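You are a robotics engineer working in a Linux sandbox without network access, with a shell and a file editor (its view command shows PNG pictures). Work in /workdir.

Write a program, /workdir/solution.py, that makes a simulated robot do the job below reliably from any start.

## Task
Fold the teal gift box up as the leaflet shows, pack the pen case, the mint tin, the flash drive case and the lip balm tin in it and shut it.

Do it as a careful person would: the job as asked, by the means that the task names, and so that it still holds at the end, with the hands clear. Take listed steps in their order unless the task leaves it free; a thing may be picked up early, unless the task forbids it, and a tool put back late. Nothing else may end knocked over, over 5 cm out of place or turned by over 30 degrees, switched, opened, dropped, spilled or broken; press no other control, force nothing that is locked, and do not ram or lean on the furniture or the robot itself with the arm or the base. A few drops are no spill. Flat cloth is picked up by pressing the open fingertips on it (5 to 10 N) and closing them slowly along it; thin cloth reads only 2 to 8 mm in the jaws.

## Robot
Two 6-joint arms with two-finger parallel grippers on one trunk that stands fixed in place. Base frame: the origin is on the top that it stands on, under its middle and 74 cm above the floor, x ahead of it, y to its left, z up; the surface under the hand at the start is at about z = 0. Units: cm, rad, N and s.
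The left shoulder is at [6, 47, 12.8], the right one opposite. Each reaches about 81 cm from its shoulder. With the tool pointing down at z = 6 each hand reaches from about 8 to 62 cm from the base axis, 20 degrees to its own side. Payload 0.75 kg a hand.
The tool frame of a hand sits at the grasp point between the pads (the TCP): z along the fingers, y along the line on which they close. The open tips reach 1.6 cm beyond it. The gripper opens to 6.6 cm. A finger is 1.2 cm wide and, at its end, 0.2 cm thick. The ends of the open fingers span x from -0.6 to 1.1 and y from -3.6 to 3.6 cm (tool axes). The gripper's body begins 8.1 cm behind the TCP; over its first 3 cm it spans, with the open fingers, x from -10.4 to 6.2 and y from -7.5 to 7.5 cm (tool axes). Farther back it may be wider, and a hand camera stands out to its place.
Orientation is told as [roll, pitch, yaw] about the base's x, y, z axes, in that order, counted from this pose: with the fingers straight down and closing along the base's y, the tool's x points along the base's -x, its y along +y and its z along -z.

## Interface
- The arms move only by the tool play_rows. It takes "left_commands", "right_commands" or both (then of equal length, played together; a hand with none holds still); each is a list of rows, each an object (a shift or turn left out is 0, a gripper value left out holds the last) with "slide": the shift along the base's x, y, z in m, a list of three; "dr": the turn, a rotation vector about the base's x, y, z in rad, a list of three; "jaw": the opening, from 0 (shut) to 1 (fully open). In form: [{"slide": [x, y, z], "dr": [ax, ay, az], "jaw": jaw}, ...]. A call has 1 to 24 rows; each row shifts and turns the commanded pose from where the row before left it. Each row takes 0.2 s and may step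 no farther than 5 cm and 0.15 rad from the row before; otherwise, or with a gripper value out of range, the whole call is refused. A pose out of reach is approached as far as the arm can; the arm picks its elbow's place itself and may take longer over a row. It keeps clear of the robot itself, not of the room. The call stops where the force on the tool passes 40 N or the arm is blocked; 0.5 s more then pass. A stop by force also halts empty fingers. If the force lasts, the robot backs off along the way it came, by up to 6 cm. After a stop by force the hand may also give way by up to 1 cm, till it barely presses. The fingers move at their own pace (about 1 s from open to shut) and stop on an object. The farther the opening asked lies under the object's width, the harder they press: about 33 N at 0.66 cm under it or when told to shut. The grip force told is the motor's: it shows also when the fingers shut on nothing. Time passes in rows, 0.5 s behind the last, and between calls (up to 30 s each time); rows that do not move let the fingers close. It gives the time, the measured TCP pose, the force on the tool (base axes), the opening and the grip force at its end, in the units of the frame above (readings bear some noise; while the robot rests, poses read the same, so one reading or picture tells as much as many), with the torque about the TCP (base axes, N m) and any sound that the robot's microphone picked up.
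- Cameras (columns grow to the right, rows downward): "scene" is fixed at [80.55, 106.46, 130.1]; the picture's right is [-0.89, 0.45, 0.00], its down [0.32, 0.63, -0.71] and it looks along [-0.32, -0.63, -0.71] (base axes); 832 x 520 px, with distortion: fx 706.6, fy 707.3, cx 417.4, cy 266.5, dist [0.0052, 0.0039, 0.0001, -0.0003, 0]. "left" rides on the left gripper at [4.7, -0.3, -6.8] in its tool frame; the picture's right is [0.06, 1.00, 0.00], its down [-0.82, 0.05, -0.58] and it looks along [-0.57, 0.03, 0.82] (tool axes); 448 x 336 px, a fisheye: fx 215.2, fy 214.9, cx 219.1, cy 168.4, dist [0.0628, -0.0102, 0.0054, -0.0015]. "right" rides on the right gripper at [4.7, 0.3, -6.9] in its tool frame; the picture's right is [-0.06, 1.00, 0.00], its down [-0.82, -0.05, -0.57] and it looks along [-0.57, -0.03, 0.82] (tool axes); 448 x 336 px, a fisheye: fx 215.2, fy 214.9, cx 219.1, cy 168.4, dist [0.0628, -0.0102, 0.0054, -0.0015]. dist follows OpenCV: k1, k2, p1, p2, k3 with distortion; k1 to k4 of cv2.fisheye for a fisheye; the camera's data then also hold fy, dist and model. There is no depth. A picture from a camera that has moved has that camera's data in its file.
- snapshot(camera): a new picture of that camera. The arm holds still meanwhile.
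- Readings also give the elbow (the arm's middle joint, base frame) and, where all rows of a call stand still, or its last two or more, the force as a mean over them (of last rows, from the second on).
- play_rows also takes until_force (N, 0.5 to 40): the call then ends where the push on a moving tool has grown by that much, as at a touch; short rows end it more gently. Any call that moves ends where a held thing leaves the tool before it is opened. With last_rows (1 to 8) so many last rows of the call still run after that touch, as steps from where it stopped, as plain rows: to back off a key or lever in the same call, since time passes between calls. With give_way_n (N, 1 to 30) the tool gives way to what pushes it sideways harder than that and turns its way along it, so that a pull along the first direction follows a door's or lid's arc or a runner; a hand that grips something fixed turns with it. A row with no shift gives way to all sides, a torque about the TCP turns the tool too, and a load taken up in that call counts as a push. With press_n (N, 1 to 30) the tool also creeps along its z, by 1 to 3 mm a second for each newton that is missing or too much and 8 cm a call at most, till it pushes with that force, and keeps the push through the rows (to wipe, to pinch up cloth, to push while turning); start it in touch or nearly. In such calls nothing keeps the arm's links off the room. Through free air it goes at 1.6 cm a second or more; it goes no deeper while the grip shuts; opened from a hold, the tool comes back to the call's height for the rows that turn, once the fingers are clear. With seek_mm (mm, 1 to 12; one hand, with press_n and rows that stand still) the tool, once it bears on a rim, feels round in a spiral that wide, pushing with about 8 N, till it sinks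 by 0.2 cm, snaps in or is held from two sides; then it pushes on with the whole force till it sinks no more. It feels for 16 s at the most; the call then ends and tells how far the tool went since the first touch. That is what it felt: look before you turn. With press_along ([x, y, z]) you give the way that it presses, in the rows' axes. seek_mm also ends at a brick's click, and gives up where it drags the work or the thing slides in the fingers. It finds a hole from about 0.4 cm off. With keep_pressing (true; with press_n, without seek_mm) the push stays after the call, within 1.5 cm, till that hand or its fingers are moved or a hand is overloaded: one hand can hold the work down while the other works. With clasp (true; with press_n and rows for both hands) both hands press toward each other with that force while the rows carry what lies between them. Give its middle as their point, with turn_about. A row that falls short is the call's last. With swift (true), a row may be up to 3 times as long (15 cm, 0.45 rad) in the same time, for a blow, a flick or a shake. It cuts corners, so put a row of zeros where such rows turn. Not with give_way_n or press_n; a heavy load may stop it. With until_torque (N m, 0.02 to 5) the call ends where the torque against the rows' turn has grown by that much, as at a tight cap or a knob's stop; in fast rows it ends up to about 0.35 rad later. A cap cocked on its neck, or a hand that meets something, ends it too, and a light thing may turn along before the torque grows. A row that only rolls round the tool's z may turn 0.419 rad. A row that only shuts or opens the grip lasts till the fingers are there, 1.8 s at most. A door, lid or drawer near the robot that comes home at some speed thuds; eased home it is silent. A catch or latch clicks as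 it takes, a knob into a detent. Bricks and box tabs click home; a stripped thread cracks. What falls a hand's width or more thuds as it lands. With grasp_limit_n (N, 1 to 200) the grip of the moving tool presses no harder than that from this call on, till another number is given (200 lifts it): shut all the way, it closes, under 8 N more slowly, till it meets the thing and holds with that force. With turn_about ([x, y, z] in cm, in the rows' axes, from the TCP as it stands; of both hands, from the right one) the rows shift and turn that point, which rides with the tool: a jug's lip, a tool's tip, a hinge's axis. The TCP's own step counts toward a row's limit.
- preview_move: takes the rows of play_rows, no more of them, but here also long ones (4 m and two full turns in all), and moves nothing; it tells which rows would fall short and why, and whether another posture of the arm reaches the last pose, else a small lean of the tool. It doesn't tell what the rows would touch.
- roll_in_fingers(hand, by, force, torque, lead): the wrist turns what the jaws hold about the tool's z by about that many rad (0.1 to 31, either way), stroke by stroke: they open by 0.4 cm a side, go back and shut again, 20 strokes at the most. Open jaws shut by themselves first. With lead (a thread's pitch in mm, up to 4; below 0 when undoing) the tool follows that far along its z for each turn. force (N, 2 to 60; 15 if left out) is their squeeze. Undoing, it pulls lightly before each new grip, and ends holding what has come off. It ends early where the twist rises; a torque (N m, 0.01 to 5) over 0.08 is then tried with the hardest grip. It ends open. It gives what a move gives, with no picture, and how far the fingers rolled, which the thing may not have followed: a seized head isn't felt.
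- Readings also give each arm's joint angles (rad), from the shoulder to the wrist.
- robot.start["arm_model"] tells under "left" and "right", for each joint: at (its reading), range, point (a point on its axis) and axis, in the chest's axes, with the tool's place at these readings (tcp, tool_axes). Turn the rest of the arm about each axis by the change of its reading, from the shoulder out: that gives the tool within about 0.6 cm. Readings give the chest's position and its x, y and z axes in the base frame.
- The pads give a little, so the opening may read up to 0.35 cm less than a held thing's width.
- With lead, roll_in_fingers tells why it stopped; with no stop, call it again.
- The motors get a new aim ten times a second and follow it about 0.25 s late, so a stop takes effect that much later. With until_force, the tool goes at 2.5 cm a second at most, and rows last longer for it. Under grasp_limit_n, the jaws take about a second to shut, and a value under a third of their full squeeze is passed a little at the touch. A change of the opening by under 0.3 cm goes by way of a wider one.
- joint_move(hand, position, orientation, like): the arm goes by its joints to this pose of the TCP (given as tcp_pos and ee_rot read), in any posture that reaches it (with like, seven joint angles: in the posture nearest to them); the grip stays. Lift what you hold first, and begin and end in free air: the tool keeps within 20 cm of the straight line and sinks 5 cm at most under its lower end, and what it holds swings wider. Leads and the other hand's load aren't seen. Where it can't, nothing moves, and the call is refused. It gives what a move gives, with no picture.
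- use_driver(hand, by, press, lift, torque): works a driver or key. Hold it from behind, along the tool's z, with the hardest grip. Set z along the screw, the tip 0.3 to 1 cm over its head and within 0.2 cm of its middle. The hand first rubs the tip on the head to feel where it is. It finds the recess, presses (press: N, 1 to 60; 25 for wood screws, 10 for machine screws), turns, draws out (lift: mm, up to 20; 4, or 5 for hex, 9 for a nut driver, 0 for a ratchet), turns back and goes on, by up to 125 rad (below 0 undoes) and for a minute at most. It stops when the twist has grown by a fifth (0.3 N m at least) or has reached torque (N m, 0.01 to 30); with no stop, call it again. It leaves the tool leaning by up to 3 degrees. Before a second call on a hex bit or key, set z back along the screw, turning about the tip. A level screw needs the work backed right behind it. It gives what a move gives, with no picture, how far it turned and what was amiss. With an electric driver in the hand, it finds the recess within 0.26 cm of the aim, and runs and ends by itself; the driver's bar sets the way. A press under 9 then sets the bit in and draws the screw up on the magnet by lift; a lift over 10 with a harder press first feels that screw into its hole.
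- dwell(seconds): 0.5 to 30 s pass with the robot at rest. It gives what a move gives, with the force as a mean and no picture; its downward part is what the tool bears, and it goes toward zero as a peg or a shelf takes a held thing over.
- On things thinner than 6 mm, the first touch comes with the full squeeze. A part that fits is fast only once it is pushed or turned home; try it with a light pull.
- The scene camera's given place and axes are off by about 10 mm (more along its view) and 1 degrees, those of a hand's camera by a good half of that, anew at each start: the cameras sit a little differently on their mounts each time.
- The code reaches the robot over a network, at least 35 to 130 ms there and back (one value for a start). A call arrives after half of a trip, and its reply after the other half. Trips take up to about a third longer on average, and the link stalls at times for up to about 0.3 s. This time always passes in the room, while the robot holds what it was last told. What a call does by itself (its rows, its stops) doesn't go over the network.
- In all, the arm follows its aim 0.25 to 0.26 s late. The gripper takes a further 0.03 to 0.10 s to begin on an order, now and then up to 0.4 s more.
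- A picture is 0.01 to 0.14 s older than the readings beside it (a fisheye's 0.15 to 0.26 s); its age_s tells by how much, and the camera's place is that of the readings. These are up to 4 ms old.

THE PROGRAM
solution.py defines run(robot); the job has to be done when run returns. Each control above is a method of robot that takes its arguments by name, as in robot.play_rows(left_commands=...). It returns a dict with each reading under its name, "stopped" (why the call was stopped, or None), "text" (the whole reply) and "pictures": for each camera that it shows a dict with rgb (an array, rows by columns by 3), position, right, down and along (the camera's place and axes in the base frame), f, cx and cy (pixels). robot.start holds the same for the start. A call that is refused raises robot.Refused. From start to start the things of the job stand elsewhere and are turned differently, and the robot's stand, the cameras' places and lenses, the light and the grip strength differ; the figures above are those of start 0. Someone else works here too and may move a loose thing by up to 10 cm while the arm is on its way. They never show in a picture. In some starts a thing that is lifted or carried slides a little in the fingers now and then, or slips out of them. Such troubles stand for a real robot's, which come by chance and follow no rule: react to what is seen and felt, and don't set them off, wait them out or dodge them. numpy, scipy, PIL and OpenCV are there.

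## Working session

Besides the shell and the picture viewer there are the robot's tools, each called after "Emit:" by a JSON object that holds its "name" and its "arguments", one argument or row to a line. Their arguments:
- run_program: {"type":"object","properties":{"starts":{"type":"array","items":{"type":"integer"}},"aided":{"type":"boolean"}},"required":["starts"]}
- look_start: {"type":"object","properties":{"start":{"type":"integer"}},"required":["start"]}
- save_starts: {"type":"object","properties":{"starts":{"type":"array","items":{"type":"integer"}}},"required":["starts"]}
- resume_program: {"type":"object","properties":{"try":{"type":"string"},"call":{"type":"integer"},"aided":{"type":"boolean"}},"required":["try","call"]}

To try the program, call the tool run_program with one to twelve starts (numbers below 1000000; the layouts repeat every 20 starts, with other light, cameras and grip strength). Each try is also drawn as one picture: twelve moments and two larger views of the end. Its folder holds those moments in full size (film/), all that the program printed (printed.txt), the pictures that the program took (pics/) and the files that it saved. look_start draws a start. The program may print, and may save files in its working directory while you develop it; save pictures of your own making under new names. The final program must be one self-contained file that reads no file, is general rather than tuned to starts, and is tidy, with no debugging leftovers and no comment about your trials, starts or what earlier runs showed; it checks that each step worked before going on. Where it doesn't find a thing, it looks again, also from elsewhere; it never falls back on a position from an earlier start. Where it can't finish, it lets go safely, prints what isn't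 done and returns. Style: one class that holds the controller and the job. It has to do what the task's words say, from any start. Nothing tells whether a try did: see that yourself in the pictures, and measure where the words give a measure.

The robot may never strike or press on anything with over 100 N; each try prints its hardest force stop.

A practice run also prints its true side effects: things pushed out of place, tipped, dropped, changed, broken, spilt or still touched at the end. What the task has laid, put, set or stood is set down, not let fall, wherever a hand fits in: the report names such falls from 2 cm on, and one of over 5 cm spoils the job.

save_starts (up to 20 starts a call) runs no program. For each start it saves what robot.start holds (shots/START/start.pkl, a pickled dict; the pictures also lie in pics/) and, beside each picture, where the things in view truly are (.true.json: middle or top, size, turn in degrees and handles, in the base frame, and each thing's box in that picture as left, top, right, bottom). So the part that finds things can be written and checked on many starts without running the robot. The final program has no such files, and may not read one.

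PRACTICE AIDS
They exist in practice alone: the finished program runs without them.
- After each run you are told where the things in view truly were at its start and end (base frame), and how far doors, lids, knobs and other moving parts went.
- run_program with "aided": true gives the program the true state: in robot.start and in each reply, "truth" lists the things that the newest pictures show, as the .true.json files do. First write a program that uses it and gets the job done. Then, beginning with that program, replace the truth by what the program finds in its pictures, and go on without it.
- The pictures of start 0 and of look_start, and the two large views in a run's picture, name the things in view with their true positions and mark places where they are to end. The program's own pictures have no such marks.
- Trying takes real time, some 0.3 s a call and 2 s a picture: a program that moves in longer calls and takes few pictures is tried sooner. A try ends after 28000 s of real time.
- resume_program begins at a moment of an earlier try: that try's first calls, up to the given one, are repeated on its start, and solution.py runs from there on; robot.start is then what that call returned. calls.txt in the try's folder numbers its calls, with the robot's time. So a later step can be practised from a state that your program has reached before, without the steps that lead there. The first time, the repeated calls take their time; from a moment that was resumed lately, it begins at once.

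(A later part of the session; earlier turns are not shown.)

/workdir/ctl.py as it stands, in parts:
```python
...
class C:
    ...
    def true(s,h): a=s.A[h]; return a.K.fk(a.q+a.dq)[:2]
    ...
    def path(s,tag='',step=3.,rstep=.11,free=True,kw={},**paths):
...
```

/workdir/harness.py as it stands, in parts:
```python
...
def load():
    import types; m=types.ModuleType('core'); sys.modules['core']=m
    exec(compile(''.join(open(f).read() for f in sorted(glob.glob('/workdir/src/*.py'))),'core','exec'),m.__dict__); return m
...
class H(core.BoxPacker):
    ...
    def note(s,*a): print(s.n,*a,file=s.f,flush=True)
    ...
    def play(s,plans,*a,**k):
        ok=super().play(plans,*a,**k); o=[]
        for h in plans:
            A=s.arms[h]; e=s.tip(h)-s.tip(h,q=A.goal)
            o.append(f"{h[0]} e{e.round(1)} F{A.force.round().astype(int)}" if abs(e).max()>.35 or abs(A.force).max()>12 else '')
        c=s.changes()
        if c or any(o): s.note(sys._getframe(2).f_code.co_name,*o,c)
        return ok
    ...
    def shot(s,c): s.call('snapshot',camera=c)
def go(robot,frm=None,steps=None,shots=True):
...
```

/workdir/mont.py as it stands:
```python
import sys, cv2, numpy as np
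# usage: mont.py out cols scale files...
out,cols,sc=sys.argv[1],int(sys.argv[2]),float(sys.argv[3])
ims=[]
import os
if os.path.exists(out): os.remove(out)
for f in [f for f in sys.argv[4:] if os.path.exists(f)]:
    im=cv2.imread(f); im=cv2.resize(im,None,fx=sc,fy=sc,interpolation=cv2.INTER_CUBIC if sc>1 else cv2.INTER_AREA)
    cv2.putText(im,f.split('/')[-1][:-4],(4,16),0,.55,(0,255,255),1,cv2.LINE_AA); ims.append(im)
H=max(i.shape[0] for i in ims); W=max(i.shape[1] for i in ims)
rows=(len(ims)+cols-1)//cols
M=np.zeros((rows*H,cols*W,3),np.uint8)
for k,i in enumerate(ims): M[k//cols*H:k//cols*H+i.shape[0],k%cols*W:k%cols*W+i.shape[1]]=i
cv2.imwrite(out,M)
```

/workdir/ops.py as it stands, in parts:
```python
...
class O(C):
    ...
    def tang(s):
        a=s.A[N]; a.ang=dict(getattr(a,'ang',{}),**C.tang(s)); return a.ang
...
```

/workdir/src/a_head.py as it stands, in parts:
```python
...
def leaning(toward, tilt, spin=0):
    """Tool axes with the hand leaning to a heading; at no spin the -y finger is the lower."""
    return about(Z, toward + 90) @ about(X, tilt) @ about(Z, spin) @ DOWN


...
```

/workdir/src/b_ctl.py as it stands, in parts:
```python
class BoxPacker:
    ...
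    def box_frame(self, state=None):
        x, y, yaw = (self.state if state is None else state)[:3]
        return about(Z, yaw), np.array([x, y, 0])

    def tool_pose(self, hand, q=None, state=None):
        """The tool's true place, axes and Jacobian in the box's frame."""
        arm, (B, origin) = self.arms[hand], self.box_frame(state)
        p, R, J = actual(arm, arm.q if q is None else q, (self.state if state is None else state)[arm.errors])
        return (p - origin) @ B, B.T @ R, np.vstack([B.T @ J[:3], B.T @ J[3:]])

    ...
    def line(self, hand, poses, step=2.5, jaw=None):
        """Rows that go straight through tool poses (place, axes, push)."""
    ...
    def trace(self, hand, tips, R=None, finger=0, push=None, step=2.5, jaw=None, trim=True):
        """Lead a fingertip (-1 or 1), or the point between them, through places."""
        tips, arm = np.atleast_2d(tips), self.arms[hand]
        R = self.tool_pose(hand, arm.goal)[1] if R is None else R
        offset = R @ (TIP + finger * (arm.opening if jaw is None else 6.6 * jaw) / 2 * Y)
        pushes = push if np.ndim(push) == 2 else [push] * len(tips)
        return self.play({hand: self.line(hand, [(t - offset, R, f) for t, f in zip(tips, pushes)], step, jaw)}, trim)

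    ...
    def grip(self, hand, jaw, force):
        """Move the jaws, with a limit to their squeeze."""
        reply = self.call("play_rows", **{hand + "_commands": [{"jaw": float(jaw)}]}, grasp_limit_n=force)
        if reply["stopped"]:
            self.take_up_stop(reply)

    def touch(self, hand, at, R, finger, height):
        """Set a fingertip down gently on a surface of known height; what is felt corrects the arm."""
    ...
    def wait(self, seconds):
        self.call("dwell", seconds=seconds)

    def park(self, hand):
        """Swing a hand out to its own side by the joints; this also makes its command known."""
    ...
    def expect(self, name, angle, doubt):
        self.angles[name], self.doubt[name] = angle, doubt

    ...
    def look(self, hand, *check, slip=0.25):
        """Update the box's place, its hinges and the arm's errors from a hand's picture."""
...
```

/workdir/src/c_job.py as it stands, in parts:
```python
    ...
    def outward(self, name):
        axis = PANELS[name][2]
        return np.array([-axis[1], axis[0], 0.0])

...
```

```bash
cd /workdir; cat src/c_job.py; cat harness.py; cat core.py | head -30; cat L; cat solution.py
```

```text
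    # ------------------------------------------------------------ the job

    def find_blank(self):
        for hand in self.arms:
            self.park(hand)
        camera = self.call("snapshot", camera="scene")["pictures"]["scene"]
        score, self.state[:3] = search_box(camera, self.angles, np.array([22, 0, 0]), (30, 180))
        if self.box_frame()[0][1, 1] < 0:
            self.near, self.far = self.far, self.near
        N, F = self.near, self.far
        self.play({N: self.flight(N, (0, -13, 14), leaning(-90, 15), 1), F: self.flight(F, (0, 13, 14), leaning(90, 25, 180), 1)})
        self.look(N); self.look(F)
        self.play({N: self.flight(N, (3, -11, 7), leaning(-90, 15, 70), 1, 8), F: self.flight(F, (2, 14, 7), leaning(90, 25, 240), 1, 8)})
        self.look(N); self.look(F)

    def pin(self, hand, at, R, jaw=1, force=24):
        self.fly(hand, (*at, 1.5), R, jaw)
        self.touch(hand, at, R, 0, CARD + 0.5 * abs(R[2, 0]))
        self.play({hand: [(self.arms[hand].goal, -k * force * Z, None) for k in (0.5, 1)]})

    def spot(self, name, at, angle=None, behind=0.0):
        """Where a point of the flat blank is with its panel at an angle, or so far off its outer face."""
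        angles = angle if isinstance(angle, dict) else {} if angle is None else {name: angle}
        R, shift = panel_frames({**self.angles, **angles})[name]
        return R @ [*at, CARD / 2 - behind] + shift

    def outward(self, name):
        axis = PANELS[name][2]
        return np.array([-axis[1], axis[0], 0.0])

    def catch_edge(self, hand, path, out, R, finger):
        """Press a fingertip against an edge by the jaws' own force and take the edge along a path."""
        arm, outside = self.arms[hand], path[0] + 0.35 * out
        flat = outside[2] < 0.5
        if outside[2] < 1.8:
            self.touch(hand, outside[:2], R, finger, 0.2 * np.sqrt(1 - R[2, 2] ** 2))
            self.seat(hand, -10 * out)
        else:
            self.trace(hand, [outside + 0.5 * out + Z, outside - 1.5 * Z], R, finger, step=0.6)
        self.grip(hand, 0 if flat else 0.4, 7.5)
        floor = self.tip(hand, finger)[2]
        o = [f'{arm.opening:.1f}']
        for _ in range(12):
            inward = np.clip((14 * flat - arm.force @ self.box_frame()[0] @ out) / 60, 0, 0.12)
            self.nudge(hand, [0.11 * Z - inward * out] * 5)
            o.append(f"{arm.opening:.1f}/{arm.force @ self.box_frame()[0] @ out:.0f}N/z{self.tip(hand, finger)[2]:.2f}")
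            risen = self.tip(hand, finger)[2] - floor
            if risen > (0.9 if flat else 0.1) or arm.opening < 0.5:
                break
        self.note('rise', *o, self.changes())
        self.nudge(hand, np.diff([p for p in path if p[2] > path[0][2] + risen], axis=0))
        self.note('arc', arm.force, arm.opening, self.changes())

    def lift(self, hand, name, edge, R, finger, swing=None):
        swing = swing or (lambda a: {name: a})
        out = self.outward(name)
        above = self.spot(name, edge, swing(0)) + out + 3 * Z
        self.fly(hand, above - finger * 3.3 * R[:, 1], R, 1)
        for _ in range(6):
            self.look(hand)
            if self.spot(name, edge)[2] > 0.7:
                return
            self.catch_edge(hand, [self.spot(name, edge, swing(a)) for a in range(0, 41, 4)], out, R, finger)
            self.grip(hand, 1, 200)
            self.trace(hand, [above + Z, above], R, finger, step=1)
            for hinge, angle in swing(12).items():
                self.expect(hinge, angle, 0.8 * angle)
        raise Trouble("could not lift the " + name)

    def bend(self, hand, name, edge, R, finger, top=131, hold=15):
        out, arm = self.outward(name), self.arms[hand]
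        for _ in range(3):
            self.catch_edge(hand, [self.spot(name, edge, a) for a in np.linspace(self.angles[name], 55, 9)], out, R, finger)
            self.grip(hand, arm.opening / 6.6 + 0.06, 200)
            self.hold_here(hand)
            inside = edge - 1.2 * out[:2]
            self.trace(hand, [self.spot(name, inside, a, 0.2) for a in np.linspace(68, top, 7)], R, finger, step=1, trim=False)
            self.wait(hold)
            self.trace(hand, [self.spot(name, inside, a, 0.2) for a in np.linspace(top, 55, 5)] + [self.spot(name, edge, 45) + 3 * Z], R, finger)
            self.grip(hand, 1, 200)
            self.expect(name, 0.57 * top, 10); self.look(hand, name)
            if self.angles[name] > 0.5 * top:
                return
        raise Trouble("could not fold the " + name)

    def ear(self, hand, name, R):
        su, sv = 1 if 'front' in name else -1, 1 if '+' in name else -1
        top = 135
        at = lambda a: self.spot(name, (11 * su, 12.6 * sv), a, 0.7)
        self.fly(hand, at(-18) + sv * Y, R, 0, 8)
        self.trace(hand, [at(a) for a in np.linspace(-18, top, 10)], step=1.2, trim=False)
        self.wait(1)
        self.trace(hand, [at(a) for a in np.linspace(top, 0.4 * top, 4)] + [at(0.4 * top) + 5 * Z])
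        self.expect(name, 0.6 * top, 12)

    def side_near(self):
        N, F = self.near, self.far
        self.pin(F, (1, 4), leaning(80, 28, -90))
        self.lift(N, 'side-', (2, -14.35), leaning(-90, 9.5), -1)
        self.bend(N, 'side-', (2, -14.35), leaning(-90, 11), -1)

    def side_far(self):
        N, F = self.near, self.far
        self.fly(F, (0, 14, 11), leaning(90, 15, 180))
        self.pin(N, (0, -4), leaning(-90, 12, -90))
        self.lift(F, 'side+', (0, 14.35), leaning(90, 9.5, 180), 1)
        self.bend(F, 'side+', (0, 14.35), leaning(90, 13, 180), 1)

    def ears_far(self):
        N, F = self.near, self.far
        self.ear(F, 'back ear+', leaning(60, 20, 180)); self.ear(F, 'front ear+', leaning(100, 20, 180))

    def ears_near(self):
        N, F = self.near, self.far
        self.fly(N, (0, -14, 11), leaning(-90, 12)); self.look(N)
        self.pin(F, (-3, 0.5), leaning(125, 31, -90))
        self.ear(N, 'back ear-', leaning(-30, 10, 100)); self.ear(N, 'front ear-', leaning(-90, 10))
        self.fly(N, (6, -10, 10), leaning(-90, 12), 1); self.look(N)

    def front_lift(self):
        N, F = self.near, self.far
        self.lift(N, 'inner', (16.95, -2.5), leaning(0, 9.5, 180), 1, lambda a: {'top': 0.9 * a, 'inner': 0.6 * a})

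    def wall(self, r, v, stages, behind=0.0, count=4):
        """Places of a point on the inner wall as the front wall and its roll go through stages."""
        stages = np.array(stages, float)
        between = np.arange(count * (len(stages) - 1) + 1) / count
        front, roll = (np.interp(between, np.arange(len(stages)), k) for k in stages.T)
        top = np.minimum(roll - np.minimum(roll / 2, 15), 90)
        return [self.spot('inner', (12.5 + r, v), {'front': f, 'top': t, 'inner': a - t}, behind) for f, t, a in zip(front, top, roll)]

    def front_up(self):
        N, F, v = self.near, self.far, -2.5
        R = leaning(0, 11, 180)
        self.catch_edge(N, self.wall(4.45, v, [(0, self.angles['top'] + self.angles['inner']), (5, 60)], 0, 9), X, R, 1)
        self.grip(N, self.arms[N].opening / 6.6 + 0.06, 200); self.hold_here(N)
        for st in [(15, 70), (45, 70), (70, 75), (82, 85)]:
            self.trace(N, self.wall(3.3, v, [st], 0.2), R, 1, step=1, trim=False)
        self.wait(3); self.shot(N)
        self.trace(N, self.wall(3.3, v, [(82, 85), (65, 55), (30, 35)], 0.2), R, 1)
        self.trace(N, self.tip(N, 1) + 5 * Z, R, 1)
        self.expect('front', 44, 8); self.expect('top', 36, 10); self.expect('inner', 3, 4)
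        self.fly(N, (13, v, 11), leaning(0, 5, 180), 0.7); self.look(N)

    def front_roll(self):
        N, F, v = self.near, self.far, -2.5
        R = leaning(0, 5, 180)
        rest = (self.angles['front'], self.angles['top'] + self.angles['inner'])
        start = self.wall(3.6, v, [rest], 0.2)[0] + 1.2 * X
        self.trace(N, [(*start[:2], 11), start], R, -1, step=1)
        for st in [(60, 60), (78, 80), (84, 100)]:
            self.trace(N, self.wall(3.6, v, [st], 0.2), R, -1, step=1, trim=False); self.shot(N)
        for st in [(85, 118), (86, 135), (87, 150), (88, 165), (90, 180)]:
            inner = self.wall(3.5, v, [st], 0.15)[0]
            outer = 7.35 + 4.85 * np.cos(np.radians(st[0])) + 0.09 * (4.7 - inner[2]) * -1
            jaw = (outer - inner[0]) / 6.6
            if not self.play({N: self.line(N, [(inner - R @ (TIP - jaw * 3.3 * Y), R, None)], 0.4, jaw)}, False, grasp_limit_n=200): raise Trouble('stop')
            self.note(st, self.arms[N].opening, self.reading[N + '_finger_force']); self.shot(N)
        self.grip(N, 0, 200); self.wait(1); self.note(self.arms[N].opening); self.shot(N)
        self.grip(N, 0.5, 200); self.wait(1); self.shot(N)

    STEPS = 'find_blank side_near side_far ears_far ears_near front_lift front_up front_roll'.split()
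import sys,pickle,copy,glob,numpy as np,cv2
np.set_printoptions(precision=2,suppress=True,linewidth=200)
def load():
    import types; m=types.ModuleType('core'); sys.modules['core']=m
    exec(compile(''.join(open(f).read() for f in sorted(glob.glob('/workdir/src/*.py'))),'core','exec'),m.__dict__); return m
core=load()
TN={'front wall':'front','wall top':'top','inner wall':'inner','back wall':'back','lid':'lid','lid flap':'flap'}
for w,g in(('left','-'),('right','+')): TN.update({w+' side':'side'+g,w+' front ear':'front ear'+g,w+' back ear':'back ear'+g,w+' lid wing':'wing'+g})
sh=lambda n:n.replace('front ear','fe').replace('back ear','be').replace('side','s').replace('wing','w')
class H(core.BoxPacker):
    def __init__(s,robot,frm=None):
        s.f=open('log.txt','w'); s.n=0; s.tang={}; s.tbox=None; s.pics=[]; s.states={}; s.last={}; s.titems={}
        if frm:
            st=pickle.load(open(glob.glob(f'/workdir/runs/{frm[0]}*/states.pkl')[0],'rb'))[frm[1]]
            s.__dict__.update(st); s.robot=robot
        else: super().__init__(robot); s.truth(robot.start)
    def note(s,*a): print(s.n,*a,file=s.f,flush=True)
    def truth(s,r):
        for t in r.get('truth') or []:
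            if t['name']=='teal gift box': s.tbox=(*t['centre'],t['yaw'],t['tilt'])
            elif 'now' in t: s.tang[TN[t['name'][14:]]]=t['now']
            else: s.titems[t['name']]=t
    def changes(s):
        o=[f'{sh(k)}={v:.0f}' for k,v in s.tang.items() if abs(v-s.last.get(k,0))>.9]
        s.last.update({k:v for k,v in s.tang.items() if abs(v-s.last.get(k,0))>.9})
        if s.tbox and np.abs(np.array(s.tbox)-s.last.get('box',0)).max()>.15: o.append('box%s'%list(s.tbox)); s.last['box']=np.array(s.tbox)
        return ' '.join(o)
    def call(s,control,**k):
        s.n+=1; r=super().call(control,**k); s.truth(r)
        ex=[l[:170] for l in r['text'].split('\n') if l and not l.startswith(('left_','right_','clock','chest','left joints','right joints','stops so far'))] if control!='snapshot' else []
        if ex: s.note('  TXT',ex)
        if control=='dwell' and k['seconds']>.6: s.note('wait',s.changes())
        if control=='snapshot':
            for c,p in r['pictures'].items(): cv2.imwrite(f'p{s.n:03d}{c[0]}.png',p['rgb'][:,:,::-1])
        return r
    def play(s,plans,*a,**k):
        ok=super().play(plans,*a,**k); o=[]
        for h in plans:
            A=s.arms[h]; e=s.tip(h)-s.tip(h,q=A.goal)
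            o.append(f"{h[0]} e{e.round(1)} F{A.force.round().astype(int)}" if abs(e).max()>.35 or abs(A.force).max()>12 else '')
        c=s.changes()
        if c or any(o): s.note(sys._getframe(2).f_code.co_name,*o,c)
        return ok
    def best_match(s,h,cam,check):
        s.pics.append((s.n,h,cam,s.snapshot(),)); t0=s.tip(h); f=super().best_match(h,cam,check); old=s.state; s.state=f.state; d=s.tip(h)-t0; s.state=old
        s.note('look',h[0],'' if f.good else 'BAD','%d/%d'%f.tally,'d',d,' '.join(f'{sh(n)}={f.angles[n]:.0f}~{f.doubt[n]:.0f}({s.tang.get(n,np.nan):.0f})' for n in f.angles if s.doubt[n]>2 and (f.doubt[n]<s.doubt[n] or abs(f.angles[n]-s.tang.get(n,0))>9)),[sh(n) for n in f.astray] or '')
        return f
    def snapshot(s):
        d={k:v for k,v in s.__dict__.items() if k not in('f','robot','pics','states')}
        d['reading']={k:v for k,v in s.reading.items() if k not in('pictures','truth')}
        return copy.deepcopy(d)
    def shot(s,c): s.call('snapshot',camera=c)
def go(robot,frm=None,steps=None,shots=True):
    d=H(robot,frm)
    if steps is None: steps=d.STEPS[d.STEPS.index(frm[1]) if frm else 0:]
    try:
        for st in steps:
            d.states[st]=d.snapshot(); d.note('=====',st,d.reading['clock']); getattr(d,st)()
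        d.states['end']=d.snapshot(); d.note('===== end',d.reading['clock'])
    except core.Trouble as e: d.note('TROUBLE',e)
    finally:
        pickle.dump(d.states,open('states.pkl','wb')); pickle.dump(d.pics,open('pics.pkl','wb'))
    for c in('left','right','scene') if shots else (): d.shot(c)
#!/bin/bash
# show the log of the n newest runs, from step S on
cd /workdir; for d in $(ls -d runs/* | tail -${1:-1}); do echo "## $d"; awk -v s="===== $S" 'index($0,s){p=1} p||/TROUBLE|TXT|BAD/' $d/log.txt | grep -v " touch . e" | grep -v "wait $" | cut -c1-${W:-200}; grep -A30 Traceback $d/printed.txt | tail -8; done
import sys; sys.path.insert(0,'/workdir')
import harness
from core import *
def trial(s,h,name,edge,R,finger,mode):
    A=s.arms[h]; out=s.outward(name); above=s.spot(name,edge)+out+3*Z
    ang=lambda:round(s.tang[name] if name!='inner' else s.tang['front']+s.tang['top']+s.tang['inner'],1)
    s.fly(h,above-finger*3.3*R[:,1],R,1); s.look(h)
    s.touch(h,(s.spot(name,edge)+.35*out)[:2],R,finger,0.03); s.seat(h,-10*out); s.grip(h,0,7.5)
    o=[]; rec=lambda t:o.append(f"{t} z{s.tip(h,finger)[2]:.2f} F{A.force@s.box_frame()[0]@out:.0f}/{A.force[2]:.0f} o{A.opening:.1f} a{ang()}")
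    rec('G')
    if mode=='press':
        for _ in range(5):
            s.nudge(h,[-0.15*Z]*2)
            if A.force[2]>23: break
        rec('P')
    for _ in range(12):
        s.nudge(h,[(0.2 if A.force[2]>8 else 0.07)*Z-0.03*out]*3)
        if s.tip(h,finger)[2]>(0.55 if mode=='hold' else 0.15): break
    rec('R')
    if mode=='hold':
        s.wait(10); rec('W'); s.nudge(h,[0.06*Z-0.03*out]*5); rec('R'); s.wait(10); rec('W')
    else:
        s.nudge(h,np.diff([s.spot(name,edge,a) for a in range(2,41,2)],axis=0)); rec('A')
    s.grip(h,1,200); s.trace(h,[above+Z,above],R,finger,step=1); rec('E')
    s.note('EXP',name,mode,' | '.join(o))
    s.expect(name if name!='inner' else 'top',ang(),3)
def exp(s):
    N,F=s.near,s.far; mode='hold' if s.tbox[0]>25 else 'press'
    s.pin(F,(1,4),leaning(80,28,-90)); trial(s,N,'side-',(2,-14.35),leaning(-90,9.5),-1,mode)
    s.fly(F,(0,14,11),leaning(90,15,180)); s.pin(N,(0,-4),leaning(-90,12,-90)); trial(s,F,'side+',(0,14.35),leaning(90,9.5,180),1,mode)
    s.fly(N,(0,-14,11),leaning(-90,12)); s.look(N); s.pin(F,(-2,.5),leaning(120,31,-90)); trial(s,N,'inner',(16.95,-1.5),leaning(0,9.5,180),1,mode)
harness.H.exp=exp
def run(robot): harness.go(robot,steps=['find_blank','exp'],shots=False)cat: core.py: No such file or directory
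```

View /workdir/start0/pics/000_scene.png

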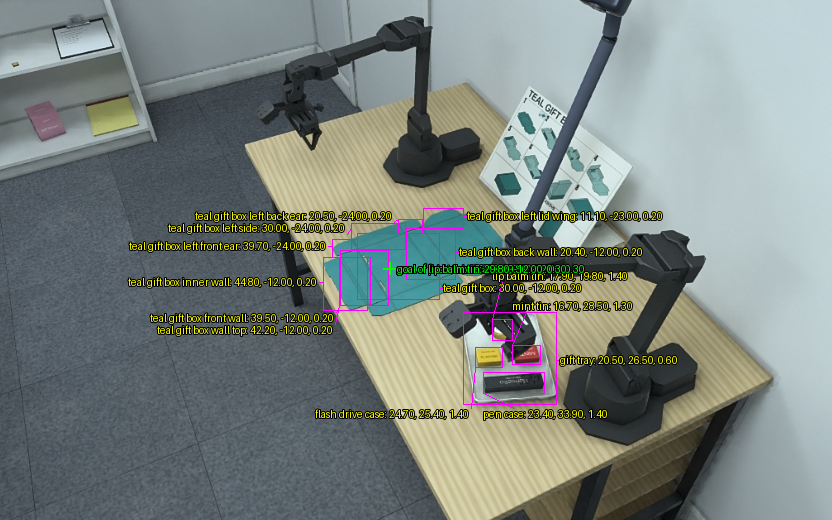

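```bash
cd /workdir; ls runs | tail -30; ls v | head -50; python3 -c "
import json;d=json.load(open('shots/0/000_scene.true.json')) if __import__('os').path.exists('shots/0/000_scene.true.json') else None;print(d)" | cut -c1-2500; ls shots/0
```

```text
016_start6
017_start6
018_start6
019_start6
020_start6
021_start6
022_start6
023_start6
024_start6
025_start6
026_start6
027_start0
027_start6
028_start6
029_start6
030_start6
031_start6
032_start6
033_start1
033_start8
034_start1
034_start8
035_start1
035_start6
036_start1
036_start6
037_start1
037_start6
038_start1
038_start6
a.png
b.png
log.txt
m.png
m0.png
m1.png
m2.png
m3.png
None
pics
start.pkl
```

```bash
cd /workdir; cat > solution.py <<'EOF'
import sys; sys.path.insert(0,'/workdir')
import harness
from core import *
def lever(s,h,name,hinge,width,spin,lam0,lam1,press=18,squeeze=14,hold=4,off=-0.3):
    A=s.arms[h]; out=s.outward(name); toward=np.degrees(np.arctan2(out[1],out[0])); outer=-1 if spin==0 else 1
    R=lambda l:leaning(toward,l,spin)
    ang=lambda:round(s.tang[name],1) if name!='inner' else (s.tang['front'],s.tang['top'],s.tang['inner'])
    a0=s.tang[name] if name!='inner' else sum(ang())
    o=[]; rec=lambda t:o.append(f"{t} in{(s.tip(h,-outer)-at).round(1)} zo{s.tip(h,outer)[2]:.2f} F{A.force@s.box_frame()[0]@out:.0f}/{A.force[2]:.0f} o{A.opening:.1f} a{ang()}")
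    at=np.array([*hinge,CARD])+off*out
    w=width*np.cos(np.radians(a0+lam0))+0.8-off
    if lam0 is None: lam0=np.degrees(0.3/w)
    s.fly(h,at+(2+width*np.sin(np.radians(a0)))*Z+outer*w/2*R(lam0)[:,1],R(lam0),w/6.6,8); s.look(h)
    s.touch(h,at[:2],R(lam0),-outer,CARD)
    s.play({h:[(A.goal,-k*press*Z,None) for k in (.5,1)]}); rec('P')
    s.grip(h,0,squeeze); rec('G')
    for part in np.array_split(np.linspace(lam0,lam1,13)[1:],3):
        poses=[(at-R(l)@(TIP-outer*A.opening/2*Y),R(l),-press*Z) for l in part]
        s.play({h:s.line(h,poses)}); rec('R%d'%part[-1])
    s.wait(hold); rec('W'); s.shot(h)
    s.grip(h,1,200); s.trace(h,[at+1*Z,at+7*Z],R(lam1/2),-outer); rec('E')
    s.note('EXP',name,'\n     '+'\n     '.join(o))
    for n in ([name] if name!='inner' else ['front','top','inner']): s.expect(n,s.tang[n],3)
def exp(s):
    N,F=s.near,s.far
    s.park(F)
    for k in range(2): lever(s,N,'inner',(12.5,-1.5),4.45,180,3.5,-35,off=0.0)
    for k in range(2): lever(s,N,'side-',(1,-9.65),4.7,0,3.5,-35)
    for k in range(2): lever(s,N,'side+',(1,9.65),4.7,180,3.5,-35)
harness.H.exp=exp
def run(robot): harness.go(robot,steps=['find_blank','exp'],shots=False)
EOF
```

```text
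(no output)
```

Emit:
{"name": "run_program", "arguments": {
  "starts": [6,0],
  "aided": true
}}

```text
start 6: the program ran to its end; ended at 84 s after 51 calls; force stops 0; side effects: none; picture: runs/039_start6/film.png
truly, at the start (base frame, cm): teal gift box middle [20.0, -17.0, 0.2], turned 90.0 degrees; pen case middle [23.3, 23.2, 1.4], turned -73.0 degrees; teal gift box inside top [19.8, -17.0, 0.3], turned 90.0 degrees; mint tin middle [14.9, 25.2, 1.3], turned -73.0 degrees; flash drive case middle [17.4, 16.9, 1.4], turned -73.0 degrees; lip balm tin middle [8.8, 18.8, 1.4], turned -73.0 degrees; teal gift box right front ear middle [29.7, -5.0, 0.2], turned to -0.0 degrees (shut 90.0, open 0.0); teal gift box inner wall middle [34.8, -17.0, 0.2], turned to 0.0 degrees (shut 90.0, open 0.0); teal gift box wall top middle [32.2, -17.0, 0.2], turned to -0.0 degrees (shut 90.0, open 0.0); teal gift box front wall middle [29.5, -17.0, 0.2], turned to -0.0 degrees (shut 90.0, open 0.0); teal gift box right side middle [20.0, -5.0, 0.2], turned to 0.0 degrees (shut 90.0, open 0.0); gift tray middle [15.7, 20.9, 0.6], turned -73.0 degrees; teal gift box right back ear middle [10.5, -5.0, 0.2], turned to 0.0 degrees (shut 90.0, open 0.0); teal gift box left front ear middle [29.7, -29.0, 0.2], turned to -0.0 degrees (shut 90.0, open 0.0); teal gift box back wall middle [10.4, -17.0, 0.2], turned to -0.0 degrees (shut 90.0, open 0.0); teal gift box left side middle [20.0, -29.0, 0.2], turned to 0.0 degrees (shut 90.0, open 0.0)
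truly, at the end (base frame, cm): teal gift box middle [17.5, -17.0, 0.2], turned 88.0 degrees; pen case middle [23.3, 23.2, 1.4], turned -73.0 degrees; teal gift box inside top [17.3, -17.0, 0.3], turned 88.0 degrees; mint tin middle [14.9, 25.2, 1.3], turned -73.0 degrees; flash drive case middle [17.4, 16.9, 1.4], turned -73.0 degrees; lip balm tin middle [8.8, 18.8, 1.4], turned -73.0 degrees; teal gift box left side middle [17.0, -29.0, 0.2], turned to 0.0 degrees (shut 90.0, open 0.0); teal gift box left front ear middle [26.8, -29.4, 0.2], turned to 0.1 degrees (shut 90.0, open 0.0); teal gift box left back ear middle [7.6, -28.7, 0.2], turned to 0.1 degrees (shut 90.0, open 0.0); teal gift box front wall middle [27.0, -17.4, 0.2], turned to -0.1 degrees (shut 90.0, open 0.0); teal gift box wall top middle [29.7, -17.5, 0.2], turned to -0.5 degrees (shut 90.0, open 0.0); teal gift box back wall middle [7.9, -16.7, 0.2], turned to 0.0 degrees (shut 90.0, open 0.0); teal gift box inner wall middle [32.2, -17.5, 0.6], turned to 12.5 degrees (shut 90.0, open 0.0); teal gift box left lid wing middle [-1.7, -27.3, 0.2], turned to 0.0 degrees (shut 90.0, open 0.0); teal gift box lid middle [-1.1, -16.4, 0.2], turned to -0.0 degrees (shut 90.0, open 0.0); teal gift box right side middle [17.9, -5.0, 0.2], turned to 0.0 degrees (shut 90.0, open 0.0)
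truly, parts that move: teal gift box right front ear turns from 90 (shut) to 0 (open) degrees: -0 at the start, -0 to 0.1 on the way, 0.1 at the end; teal gift box inner wall turns from 90 (shut) to 0 (open) degrees: 0 at the start, 0 to 30.6 on the way, 12.5 at the end; teal gift box wall top turns from 90 (shut) to 0 (open) degrees: -0 at the start, -0.7 to 8.3 on the way, -0.5 at the end; teal gift box front wall turns from 90 (shut) to 0 (open) degrees: -0 at the start, -0.2 to -0 on the way, -0.1 at the end; teal gift box right side turns from 90 (shut) to 0 (open) degrees: 0 at the start, 0 to 0 on the way, 0 at the end; teal gift box right back ear turns from 90 (shut) to 0 (open) degrees: 0 at the start, 0 to 0.1 on the way, 0.1 at the end; teal gift box left front ear turns from 90 (shut) to 0 (open) degrees: -0 at the start, -0 to 0.1 on the way, 0.1 at the end; teal gift box back wall turns from 90 (shut) to 0 (open) degrees: -0 at the start, -0 to -0 on the way, 0 at the end

start 0: the program ran to its end; ended at 136 s after 85 calls; force stops 2, the hardest at 54 N; side effects: none; picture: runs/039_start0/film.png
truly, at the start (base frame, cm): teal gift box middle [30.0, -12.0, 0.2], turned 90.0 degrees; pen case middle [23.4, 33.9, 1.4], turned -22.0 degrees; teal gift box inside top [29.8, -12.0, 0.3], turned 90.0 degrees; mint tin middle [16.7, 28.5, 1.3], turned -22.0 degrees; flash drive case middle [24.7, 25.4, 1.4], turned -22.0 degrees; lip balm tin middle [17.9, 19.8, 1.4], turned -22.0 degrees; teal gift box left front ear middle [39.7, -24.0, 0.2], turned to -0.0 degrees (shut 90.0, open 0.0); teal gift box left side middle [30.0, -24.0, 0.2], turned to 0.0 degrees (shut 90.0, open 0.0); teal gift box left back ear middle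 [20.5, -24.0, 0.2], turned to 0.0 degrees (shut 90.0, open 0.0); gift tray middle [20.5, 26.5, 0.6], turned -22.0 degrees; teal gift box front wall middle [39.5, -12.0, 0.2], turned to -0.0 degrees (shut 90.0, open 0.0); teal gift box wall top middle [42.2, -12.0, 0.2], turned to -0.0 degrees (shut 90.0, open 0.0); teal gift box inner wall middle [44.8, -12.0, 0.2], turned to 0.0 degrees (shut 90.0, open 0.0); teal gift box left lid wing middle [11.1, -23.0, 0.2], turned to 0.0 degrees (shut 90.0, open 0.0); teal gift box back wall middle [20.4, -12.0, 0.2], turned to -0.0 degrees (shut 90.0, open 0.0)
truly, at the end (base frame, cm): teal gift box middle [29.0, -8.9, 0.2], turned 90.0 degrees; pen case middle [23.4, 33.9, 1.4], turned -22.0 degrees; teal gift box inside top [28.9, -8.9, 0.3], turned 90.0 degrees; mint tin middle [16.7, 28.5, 1.3], turned -22.0 degrees; flash drive case middle [24.7, 25.4, 1.4], turned -22.0 degrees; lip balm tin middle [17.9, 19.8, 1.4], turned -22.0 degrees; teal gift box right side middle [29.1, 3.1, 0.2], turned to 0.2 degrees (shut 90.0, open 0.0); teal gift box right front ear middle [38.8, 3.0, 0.2], turned to 0.4 degrees (shut 90.0, open 0.0); teal gift box right back ear middle [19.6, 3.1, 0.2], turned to 0.2 degrees (shut 90.0, open 0.0); teal gift box front wall middle [38.6, -9.0, 0.2], turned to 0.3 degrees (shut 90.0, open 0.0); teal gift box wall top middle [41.3, -9.0, 0.2], turned to -0.5 degrees (shut 90.0, open 0.0); teal gift box back wall middle [19.5, -8.9, 0.2], turned to -0.0 degrees (shut 90.0, open 0.0); teal gift box inner wall middle [43.8, -9.0, 0.9], turned to 17.5 degrees (shut 90.0, open 0.0); teal gift box right lid wing middle [10.3, 2.1, 0.2], turned to 0.1 degrees (shut 90.0, open 0.0); teal gift box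 left side middle [29.0, -20.9, 0.2], turned to 0.0 degrees (shut 90.0, open 0.0); teal gift box lid middle [10.5, -8.8, 0.2], turned to -0.0 degrees (shut 90.0, open 0.0)
truly, parts that move: teal gift box left front ear turns from 90 (shut) to 0 (open) degrees: -0 at the start, -0 to 0.7 on the way, 0.7 at the end; teal gift box left side turns from 90 (shut) to 0 (open) degrees: 0 at the start, 0 to 0.7 on the way, 0 at the end; teal gift box left back ear turns from 90 (shut) to 0 (open) degrees: 0 at the start, 0 to 0.4 on the way, 0.4 at the end; teal gift box front wall turns from 90 (shut) to 0 (open) degrees: -0 at the start, -0.4 to 0.6 on the way, 0.3 at the end; teal gift box wall top turns from 90 (shut) to 0 (open) degrees: -0 at the start, -1.2 to 9 on the way, -0.5 at the end; teal gift box inner wall turns from 90 (shut) to 0 (open) degrees: 0 at the start, 0 to 39.4 on the way, 17.5 at the end; teal gift box left lid wing turns from 90 (shut) to 0 (open) degrees: 0 at the start, 0 to 0.2 on the way, 0.2 at the end; teal gift box back wall turns from 90 (shut) to 0 (open) degrees: -0 at the start, -0 to 0.1 on the way, -0 at the end
```

```bash
cd /workdir; S=exp W=170 ./L 2 | grep -v " lever \| exp "
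```

```text
## runs/039_start0
21 look r  77/82 d [-0.01 -0.17 -0.15]  
24 touch right 0.15 [-0.4 -0.2  7.2]
33 EXP inner 
     P in[ 0.  -0.2 -0. ] zo-0.05 F4/20 o5.2 a(-0.0, 0.0, 0.0)
     G in[ 0.3 -0.1 -0.1] zo-0.05 F5/21 o4.4 a(-0.1, -0.5, 0.7)
     R-9 in[ 0.1 -0.3 -0. ] zo0.96 F9/9 o4.3 a(-0.1, 3.5, 9.0)
     R-22 in[-0.1 -0.4  0.1] zo1.99 F8/11 o4.3 a(-0.1, 9.0, 16.0)
     R-35 in[-0.  -0.4  0.2] zo2.77 F7/12 o4.2 a(-0.1, 9.0, 27.2)
     W in[-0.1 -0.4  0.2] zo2.79 F7/10 o4.2 a(-0.1, 9.0, 27.4)
     E in[0.1 0.  7. ] zo9.11 F0/-4 o6.6 a(-0.3, -0.3, 10.2)
36 look r  85/100 d [0.85 0.16 0.04] front=0~2(-0) ['be-']
39 touch right 0.17 [-1.3 -2.4  7.7]
48 EXP inner 
     P in[-0.1 -0.   0.1] zo-0.16 F-3/16 o5.1 a(-0.3, -0.3, 10.2)
     G in[ 1.1 -0.1 -0.1] zo-0.18 F9/17 o3.5 a(-0.4, -1.2, 9.0)
     R-9 in[ 0.1 -0.4  0.1] zo0.88 F7/11 o3.5 a(-0.1, 0.7, 19.8)
     R-22 in[ 0.  -0.4  0.3] zo1.83 F5/12 o3.5 a(-0.2, 4.9, 28.1)
     R-35 in[-0.1 -0.4  0.4] zo2.59 F0/17 o3.5 a(-0.2, 5.2, 39.1)
     W in[-0.1 -0.4  0.4] zo2.60 F2/14 o3.5 a(-0.2, 5.2, 39.4)
     E in[ 0.1 -0.1  7.1] zo9.08 F0/-3 o6.6 a(-0.3, -0.6, 17.5)
51 look r  100/113 d [1.23 0.23 0.23] front=-0~2(-0) 
54 touch right 0.14 [-1.8 -2.8  9.8]
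62   TXT ['stopped in row 1 (right hand): the force on the tool passed its limit at 54 N (the readings are from after the stop); the commanded pose is now the measured on
63 EXP side- 
     P in[ 0.1 -0.1 -0. ] zo0.41 F1/16 o5.8 a0.0
     G in[ 0.  -2.7 -0. ] zo0.29 F-5/15 o0.0 a0.2
     R-9 in[ 0.2 -0.7 -0. ] zo0.28 F11/16 o0.0 a0.2
     R-22 in[ 0.2 -0.6 -0. ] zo0.26 F11/15 o0.0 a0.2
     R-35 in[ 0.2 -0.3 -0.1] zo0.24 F11/15 o0.0 a0.2
     W in[ 0.3 -0.3 -0. ] zo0.26 F6/17 o0.0 a0.2
     E in[ 0.3 -0.2  7.6] zo8.76 F-1/-4 o2.8 a0.7
66 look r  104/116 d [-0.41 -0.71  0.03] front=-0~2(1) s-=1~3(1) 
73 touch right 0.12 [-0.9 -0.8 10.1]
81   TXT ['stopped in row 1 (right hand): the force on the tool passed its limit at 48 N (the readings are from after the stop); the commanded pose is now the measured on
82 EXP side- 
     P in[-0.3 -0.6 -0.1] zo-0.04 F-3/6 o5.9 a0.0
     G in[-0.5 -1.3 -0.1] zo0.02 F-4/8 o4.4 a0.1
     R-9 in[-0.3 -1.6 -0. ] zo0.71 F5/0 o2.3 a0.0
     R-22 in[-0.3 -1.4  0.1] zo0.42 F6/1 o0.0 a0.0
     R-35 in[-0.2 -0.3 -0.1] zo0.15 F8/6 o0.0 a0.0
     W in[-0.1 -0.2 -0.1] zo0.18 F5/7 o0.0 a0.0
     E in[0.2 0.3 7.3] zo9.13 F-0/-4 o5.2 a0.0
85 look r BAD 16/117 d [0.23 0.06 0.05]  ['inner', 'fe+', 'top', 'front', 's+', 'base']
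85 look r BAD 43/121 d [ 0.05 -0.4   0.1 ] top=93~8(-0) ['fe+', 'be+', 'base', 's+']
85 TROUBLE the right hand's camera does not show the box as expected
## runs/039_start6
21 look r  92/103 d [-0.08 -0.01 -0.08]  
25 touch right 0.05 [ 0.1 -1.1 10.7]
30   TXT ['right hand out of reach, approached as far as the arm can: row 3 (row 3: joint 6 at its end (1 is at the shoulder); short by 0.2 cm and 0.052 rad)']
34 EXP inner 
     P in[ 0.1 -0.1  0. ] zo0.05 F-3/22 o5.1 a(-0.0, 0.0, 0.0)
     G in[ 0.6 -0.1 -0. ] zo0.05 F1/24 o4.3 a(-0.0, -0.4, 0.5)
     R-9 in[ 0.2 -0.1  0.1] zo1.02 F6/10 o4.0 a(-0.1, 3.3, 9.4)
     R-22 in[ 0.1 -0.1  0.2] zo2.01 F8/12 o4.0 a(-0.2, 8.2, 16.8)
     R-35 in[ 0.1 -0.2  0.2] zo2.39 F7/12 o4.1 a(-0.1, 8.3, 22.0)
     W in[ 0.  -0.2  0.2] zo2.40 F7/11 o4.1 a(-0.1, 8.3, 22.1)
     E in[-1.  -0.5  5.9] zo8.02 F-1/-4 o6.6 a(-0.1, 0.0, 7.2)
37 look r  77/85 d [1.07 0.07 0.  ] front=0~2(-0) 
39 touch right 0.13 [ 1.5  0.9 17.4]
44   TXT ['right hand out of reach, approached as far as the arm can: row 3 (row 3: joint 6 at its end (1 is at the shoulder); short by 0.2 cm and 0.052 rad)']
48 EXP inner 
     P in[-0.4  0.2  0. ] zo-0.07 F4/39 o5.1 a(-0.1, 0.0, 7.2)
     G in[ 0.4  0.2 -0.1] zo-0.07 F9/28 o4.3 a(-0.1, -0.7, 7.3)
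     R-9 in[-0.4 -0.1 -0.1] zo0.83 F10/16 o4.2 a(-0.1, 1.0, 17.9)
     R-22 in[-0.4 -0.1 -0. ] zo1.78 F9/18 o4.2 a(-0.2, 4.7, 26.5)
     R-35 in[-0.4 -0.1 -0. ] zo2.09 F9/18 o4.2 a(-0.2, 5.1, 30.5)
     W in[-0.5 -0.1 -0. ] zo2.10 F8/16 o4.2 a(-0.2, 5.2, 30.6)
     E in[-1.5 -1.1  5.2] zo7.26 F-1/-5 o6.6 a(-0.1, -0.5, 12.5)
51 look r BAD 65/121 d [ 0.21  0.16 -0.12] front=-2~3(-0) ['fe+', 'base', 'fe-', 's-', 's+']
51 look r BAD 60/124 d [ 2.91 -0.31 -0.13]  ['fe+', 'base', 'fe-', 's-', 's+']
51 TROUBLE the right hand's camera does not show the box as expected
```

```bash
cd /workdir; grep -A40 "^51 look" runs/039_start0/log.txt | cut -c1-330 | head -24; tail -5 runs/039_start6/log.txt | cut -c1-200; ls runs/039_start6 runs/039_start0; python3 mont.py v/m.png 3 1 runs/039_start0/p0[2-9]*r.png runs/039_start6/p051r.png
```

```text
51 look r  100/113 d [1.23 0.23 0.23] front=-0~2(-0) 
54 touch right 0.14 [-1.8 -2.8  9.8]
55 exp r e[ 0.  -0.   0.1] F[-1 -1 16] 
57 exp r e[ 0.2 -0.7 -0. ] F[ -4 -11  16] box[28.0, -12.8, 0.2, 89.0, 0]
58 exp r e[ 0.2 -0.6 -0. ] F[ -4 -11  15] box[28.1, -12.6, 0.2, 89.0, 0]
59 exp r e[ 0.2 -0.3 -0.1] F[ -4 -11  15] box[28.1, -12.4, 0.2, 89.0, 0]
60 wait 
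62   TXT ['stopped in row 1 (right hand): the force on the tool passed its limit at 54 N (the readings are from after the stop); the commanded pose is now the measured one']
63 lever r e[ 0.3 -0.3  0.6] F[ 0  1 -4] box[28.3, -11.4, 0.2, 89.0, 0]
63 EXP side- 
     P in[ 0.1 -0.1 -0. ] zo0.41 F1/16 o5.8 a0.0
     G in[ 0.  -2.7 -0. ] zo0.29 F-5/15 o0.0 a0.2
     R-9 in[ 0.2 -0.7 -0. ] zo0.28 F11/16 o0.0 a0.2
     R-22 in[ 0.2 -0.6 -0. ] zo0.26 F11/15 o0.0 a0.2
     R-35 in[ 0.2 -0.3 -0.1] zo0.24 F11/15 o0.0 a0.2
     W in[ 0.3 -0.3 -0. ] zo0.26 F6/17 o0.0 a0.2
     E in[ 0.3 -0.2  7.6] zo8.76 F-1/-4 o2.8 a0.7
64 lever r e[ 0.1 -0.2  0.7] F[0 1 3] 
66 look r  104/116 d [-0.41 -0.71  0.03] front=-0~2(1) s-=1~3(1) 
67 touch r e[-0.2 -0.1  0.4] F[-1 -1  3] 
68 touch r e[-0.1 -0.1  0.5] F[0 0 3] 
69 touch r e[-0.1 -0.1  0.4] F[1 0 3] 
70 touch r e[-0.1 -0.1  0.4] F[1 1 3] 
71 touch r e[-0.1 -0.   0.5] F[1 0 3] 
     E in[-1.5 -1.1  5.2] zo7.26 F-1/-5 o6.6 a(-0.1, -0.5, 12.5)
49 lever r e[-1.2 -0.7 -1.8] F[0 1 5] 
51 look r BAD 65/121 d [ 0.21  0.16 -0.12] front=-2~3(-0) ['fe+', 'base', 'fe-', 's-', 's+']
51 look r BAD 60/124 d [ 2.91 -0.31 -0.13]  ['fe+', 'base', 'fe-', 's-', 's+']
51 TROUBLE the right hand's camera does not show the box as expected
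runs/039_start0:
calls.txt
film
film.png
log.txt
p005s.png
p008r.png
p010l.png
p013r.png
p015l.png
p021r.png
p031r.png
p036r.png
p046r.png
p051r.png
p061r.png
p066r.png
p080r.png
p085r.png
pics
pics.pkl
printed.txt
solution.py
states.pkl

runs/039_start6:
calls.txt
film
film.png
log.txt
p005s.png
p008r.png
p010l.png
p013r.png
p015l.png
p021r.png
p032r.png
p037r.png
p046r.png
p051r.png
pics
pics.pkl
printed.txt
solution.py
states.pkl
```

View /workdir/v/m.png

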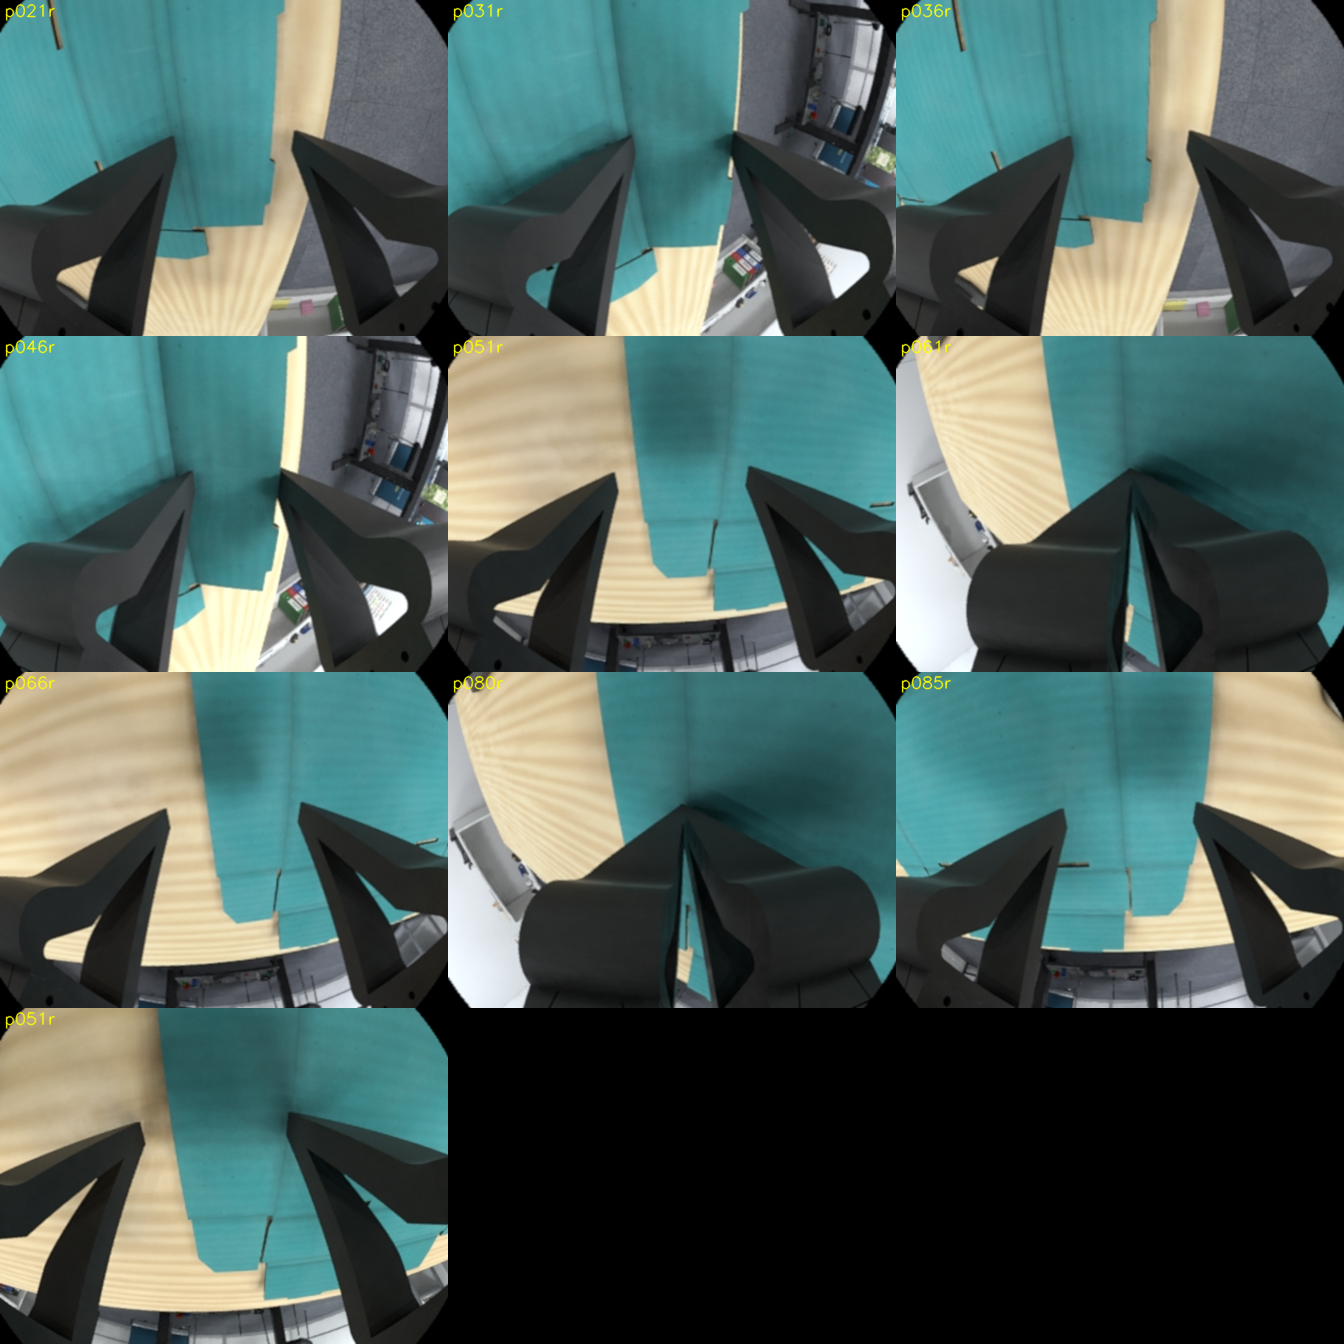

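```bash
cd /workdir; cat > t1.py <<'EOF'
import harness,pickle,numpy as np
from core import *
for run in ('039_start0',):
  for n,h,cam,st in pickle.load(open(f'runs/{run}/pics.pkl','rb')):
    s=harness.H.__new__(harness.H); s.__dict__.update(st); A=s.arms[h]
    print(n,h,'q-goal',np.degrees(A.q-A.goal).round(2),'q',np.degrees(A.q).round(),'err',np.degrees(s.state[A.errors][:6]).round(1),np.degrees(s.state[A.errors][9:13]).round(2), 'y',s.tool_pose(h)[1][2].round(3))
EOF
python3 t1.py; sed -n 50,58p runs/039_start0/calls.txt | cut -c1-300
```

```text
8 right q-goal [-0.12  0.2  -0.21 -0.04  0.16  0.04] q [ 36. -16. 122.  13.  66.  31.] err [0. 0. 0. 0. 0. 0.] [0. 0. 0. 0.] y [ 0.    0.26 -0.97]
10 left q-goal [ 0.36  0.36 -0.18 -0.24 -0.1   0.68] q [61. 17. 86. 14. 56. 55.] err [0. 0. 0. 0. 0. 0.] [0. 0. 0. 0.] y [ 0.   -0.42 -0.91]
13 right q-goal [ 0.06 -0.13  0.07  0.06  0.09  0.21] q [ 34.   1. 118.  17.  53. -40.] err [ 0.4 -0.4  0.3 -1.9  0.4 -2.9] [-0.   -0.02  0.   -0.02] y [-0.24  0.09 -0.97]
15 left q-goal [-0.17  0.15 -0.18  0.03  0.16 -0.12] q [ 54.  22.  91.  19.  48. 102.] err [ 0.   0.   0.   0.5 -0.1  0.2] [-0.    0.    0.01  0.  ] y [ 0.37 -0.21 -0.91]
21 right q-goal [ 0.04  0.31 -0.39  0.1   0.34 -0.17] q [ 39.  39.  68.   4.  75. 132.] err [ 0.5 -0.4  0.3 -1.9  0.3 -2.8] [ 0.02 -0.01 -0.02 -0.07] y [-0.   -0.07 -1.  ]
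36 right q-goal [-0.61  0.85 -1.92  1.18  2.17 -1.22] q [ 38.  39.  66.   5.  78. 131.] err [ 0.2 -0.4  0.2 -1.7  0.6 -3.4] [ 0.   -0.02  0.08 -0.16] y [ 0.01 -0.09 -1.  ]
51 right q-goal [ 0.75  1.05 -1.87 -2.42  2.51  1.97] q [ 42.   6. 121.   3.  52.  45.] err [ 0.2 -0.3  0.2 -1.7  0.6 -3.5] [-0.01 -0.02  0.07 -0.16] y [ 0.    0.02 -1.  ]
66 right q-goal [-0.66 -0.76 -0.65  0.48  1.69  0.13] q [ 42.   3. 124.   6.  51.  46.] err [ 0.5 -0.3 -0.8 -1.9  0.8 -2.3] [-0.   -0.01  0.11 -0.17] y [ 0.01  0.06 -1.  ]
85 right q-goal [ 0.07 -0.81  0.41 -0.14 -0.85  0.37] q [63. 44. 56.  1. 81. 68.] err [ 0.6 -0.3 -0.9 -1.9  0.8 -2.2] [ 0.01  0.    0.1  -0.18] y [-0.01 -0.04 -1.  ]
85 right q-goal [ 0.07 -0.81  0.41 -0.14 -0.85  0.37] q [63. 44. 56.  1. 81. 68.] err [ 0.6 -0.3 -0.9 -1.9  0.8 -2.2] [ 0.01  0.    0.1  -0.18] y [-0.01 -0.04 -1.  ]
50 82.5 s dwell
51 82.5 s snapshot
52 84.5 s play_rows
53 85.2 s play_rows
54 86.0 s play_rows
55 86.9 s play_rows
56 91.1 s play_rows
57 92.7 s play_rows
58 94.1 s play_rows
```

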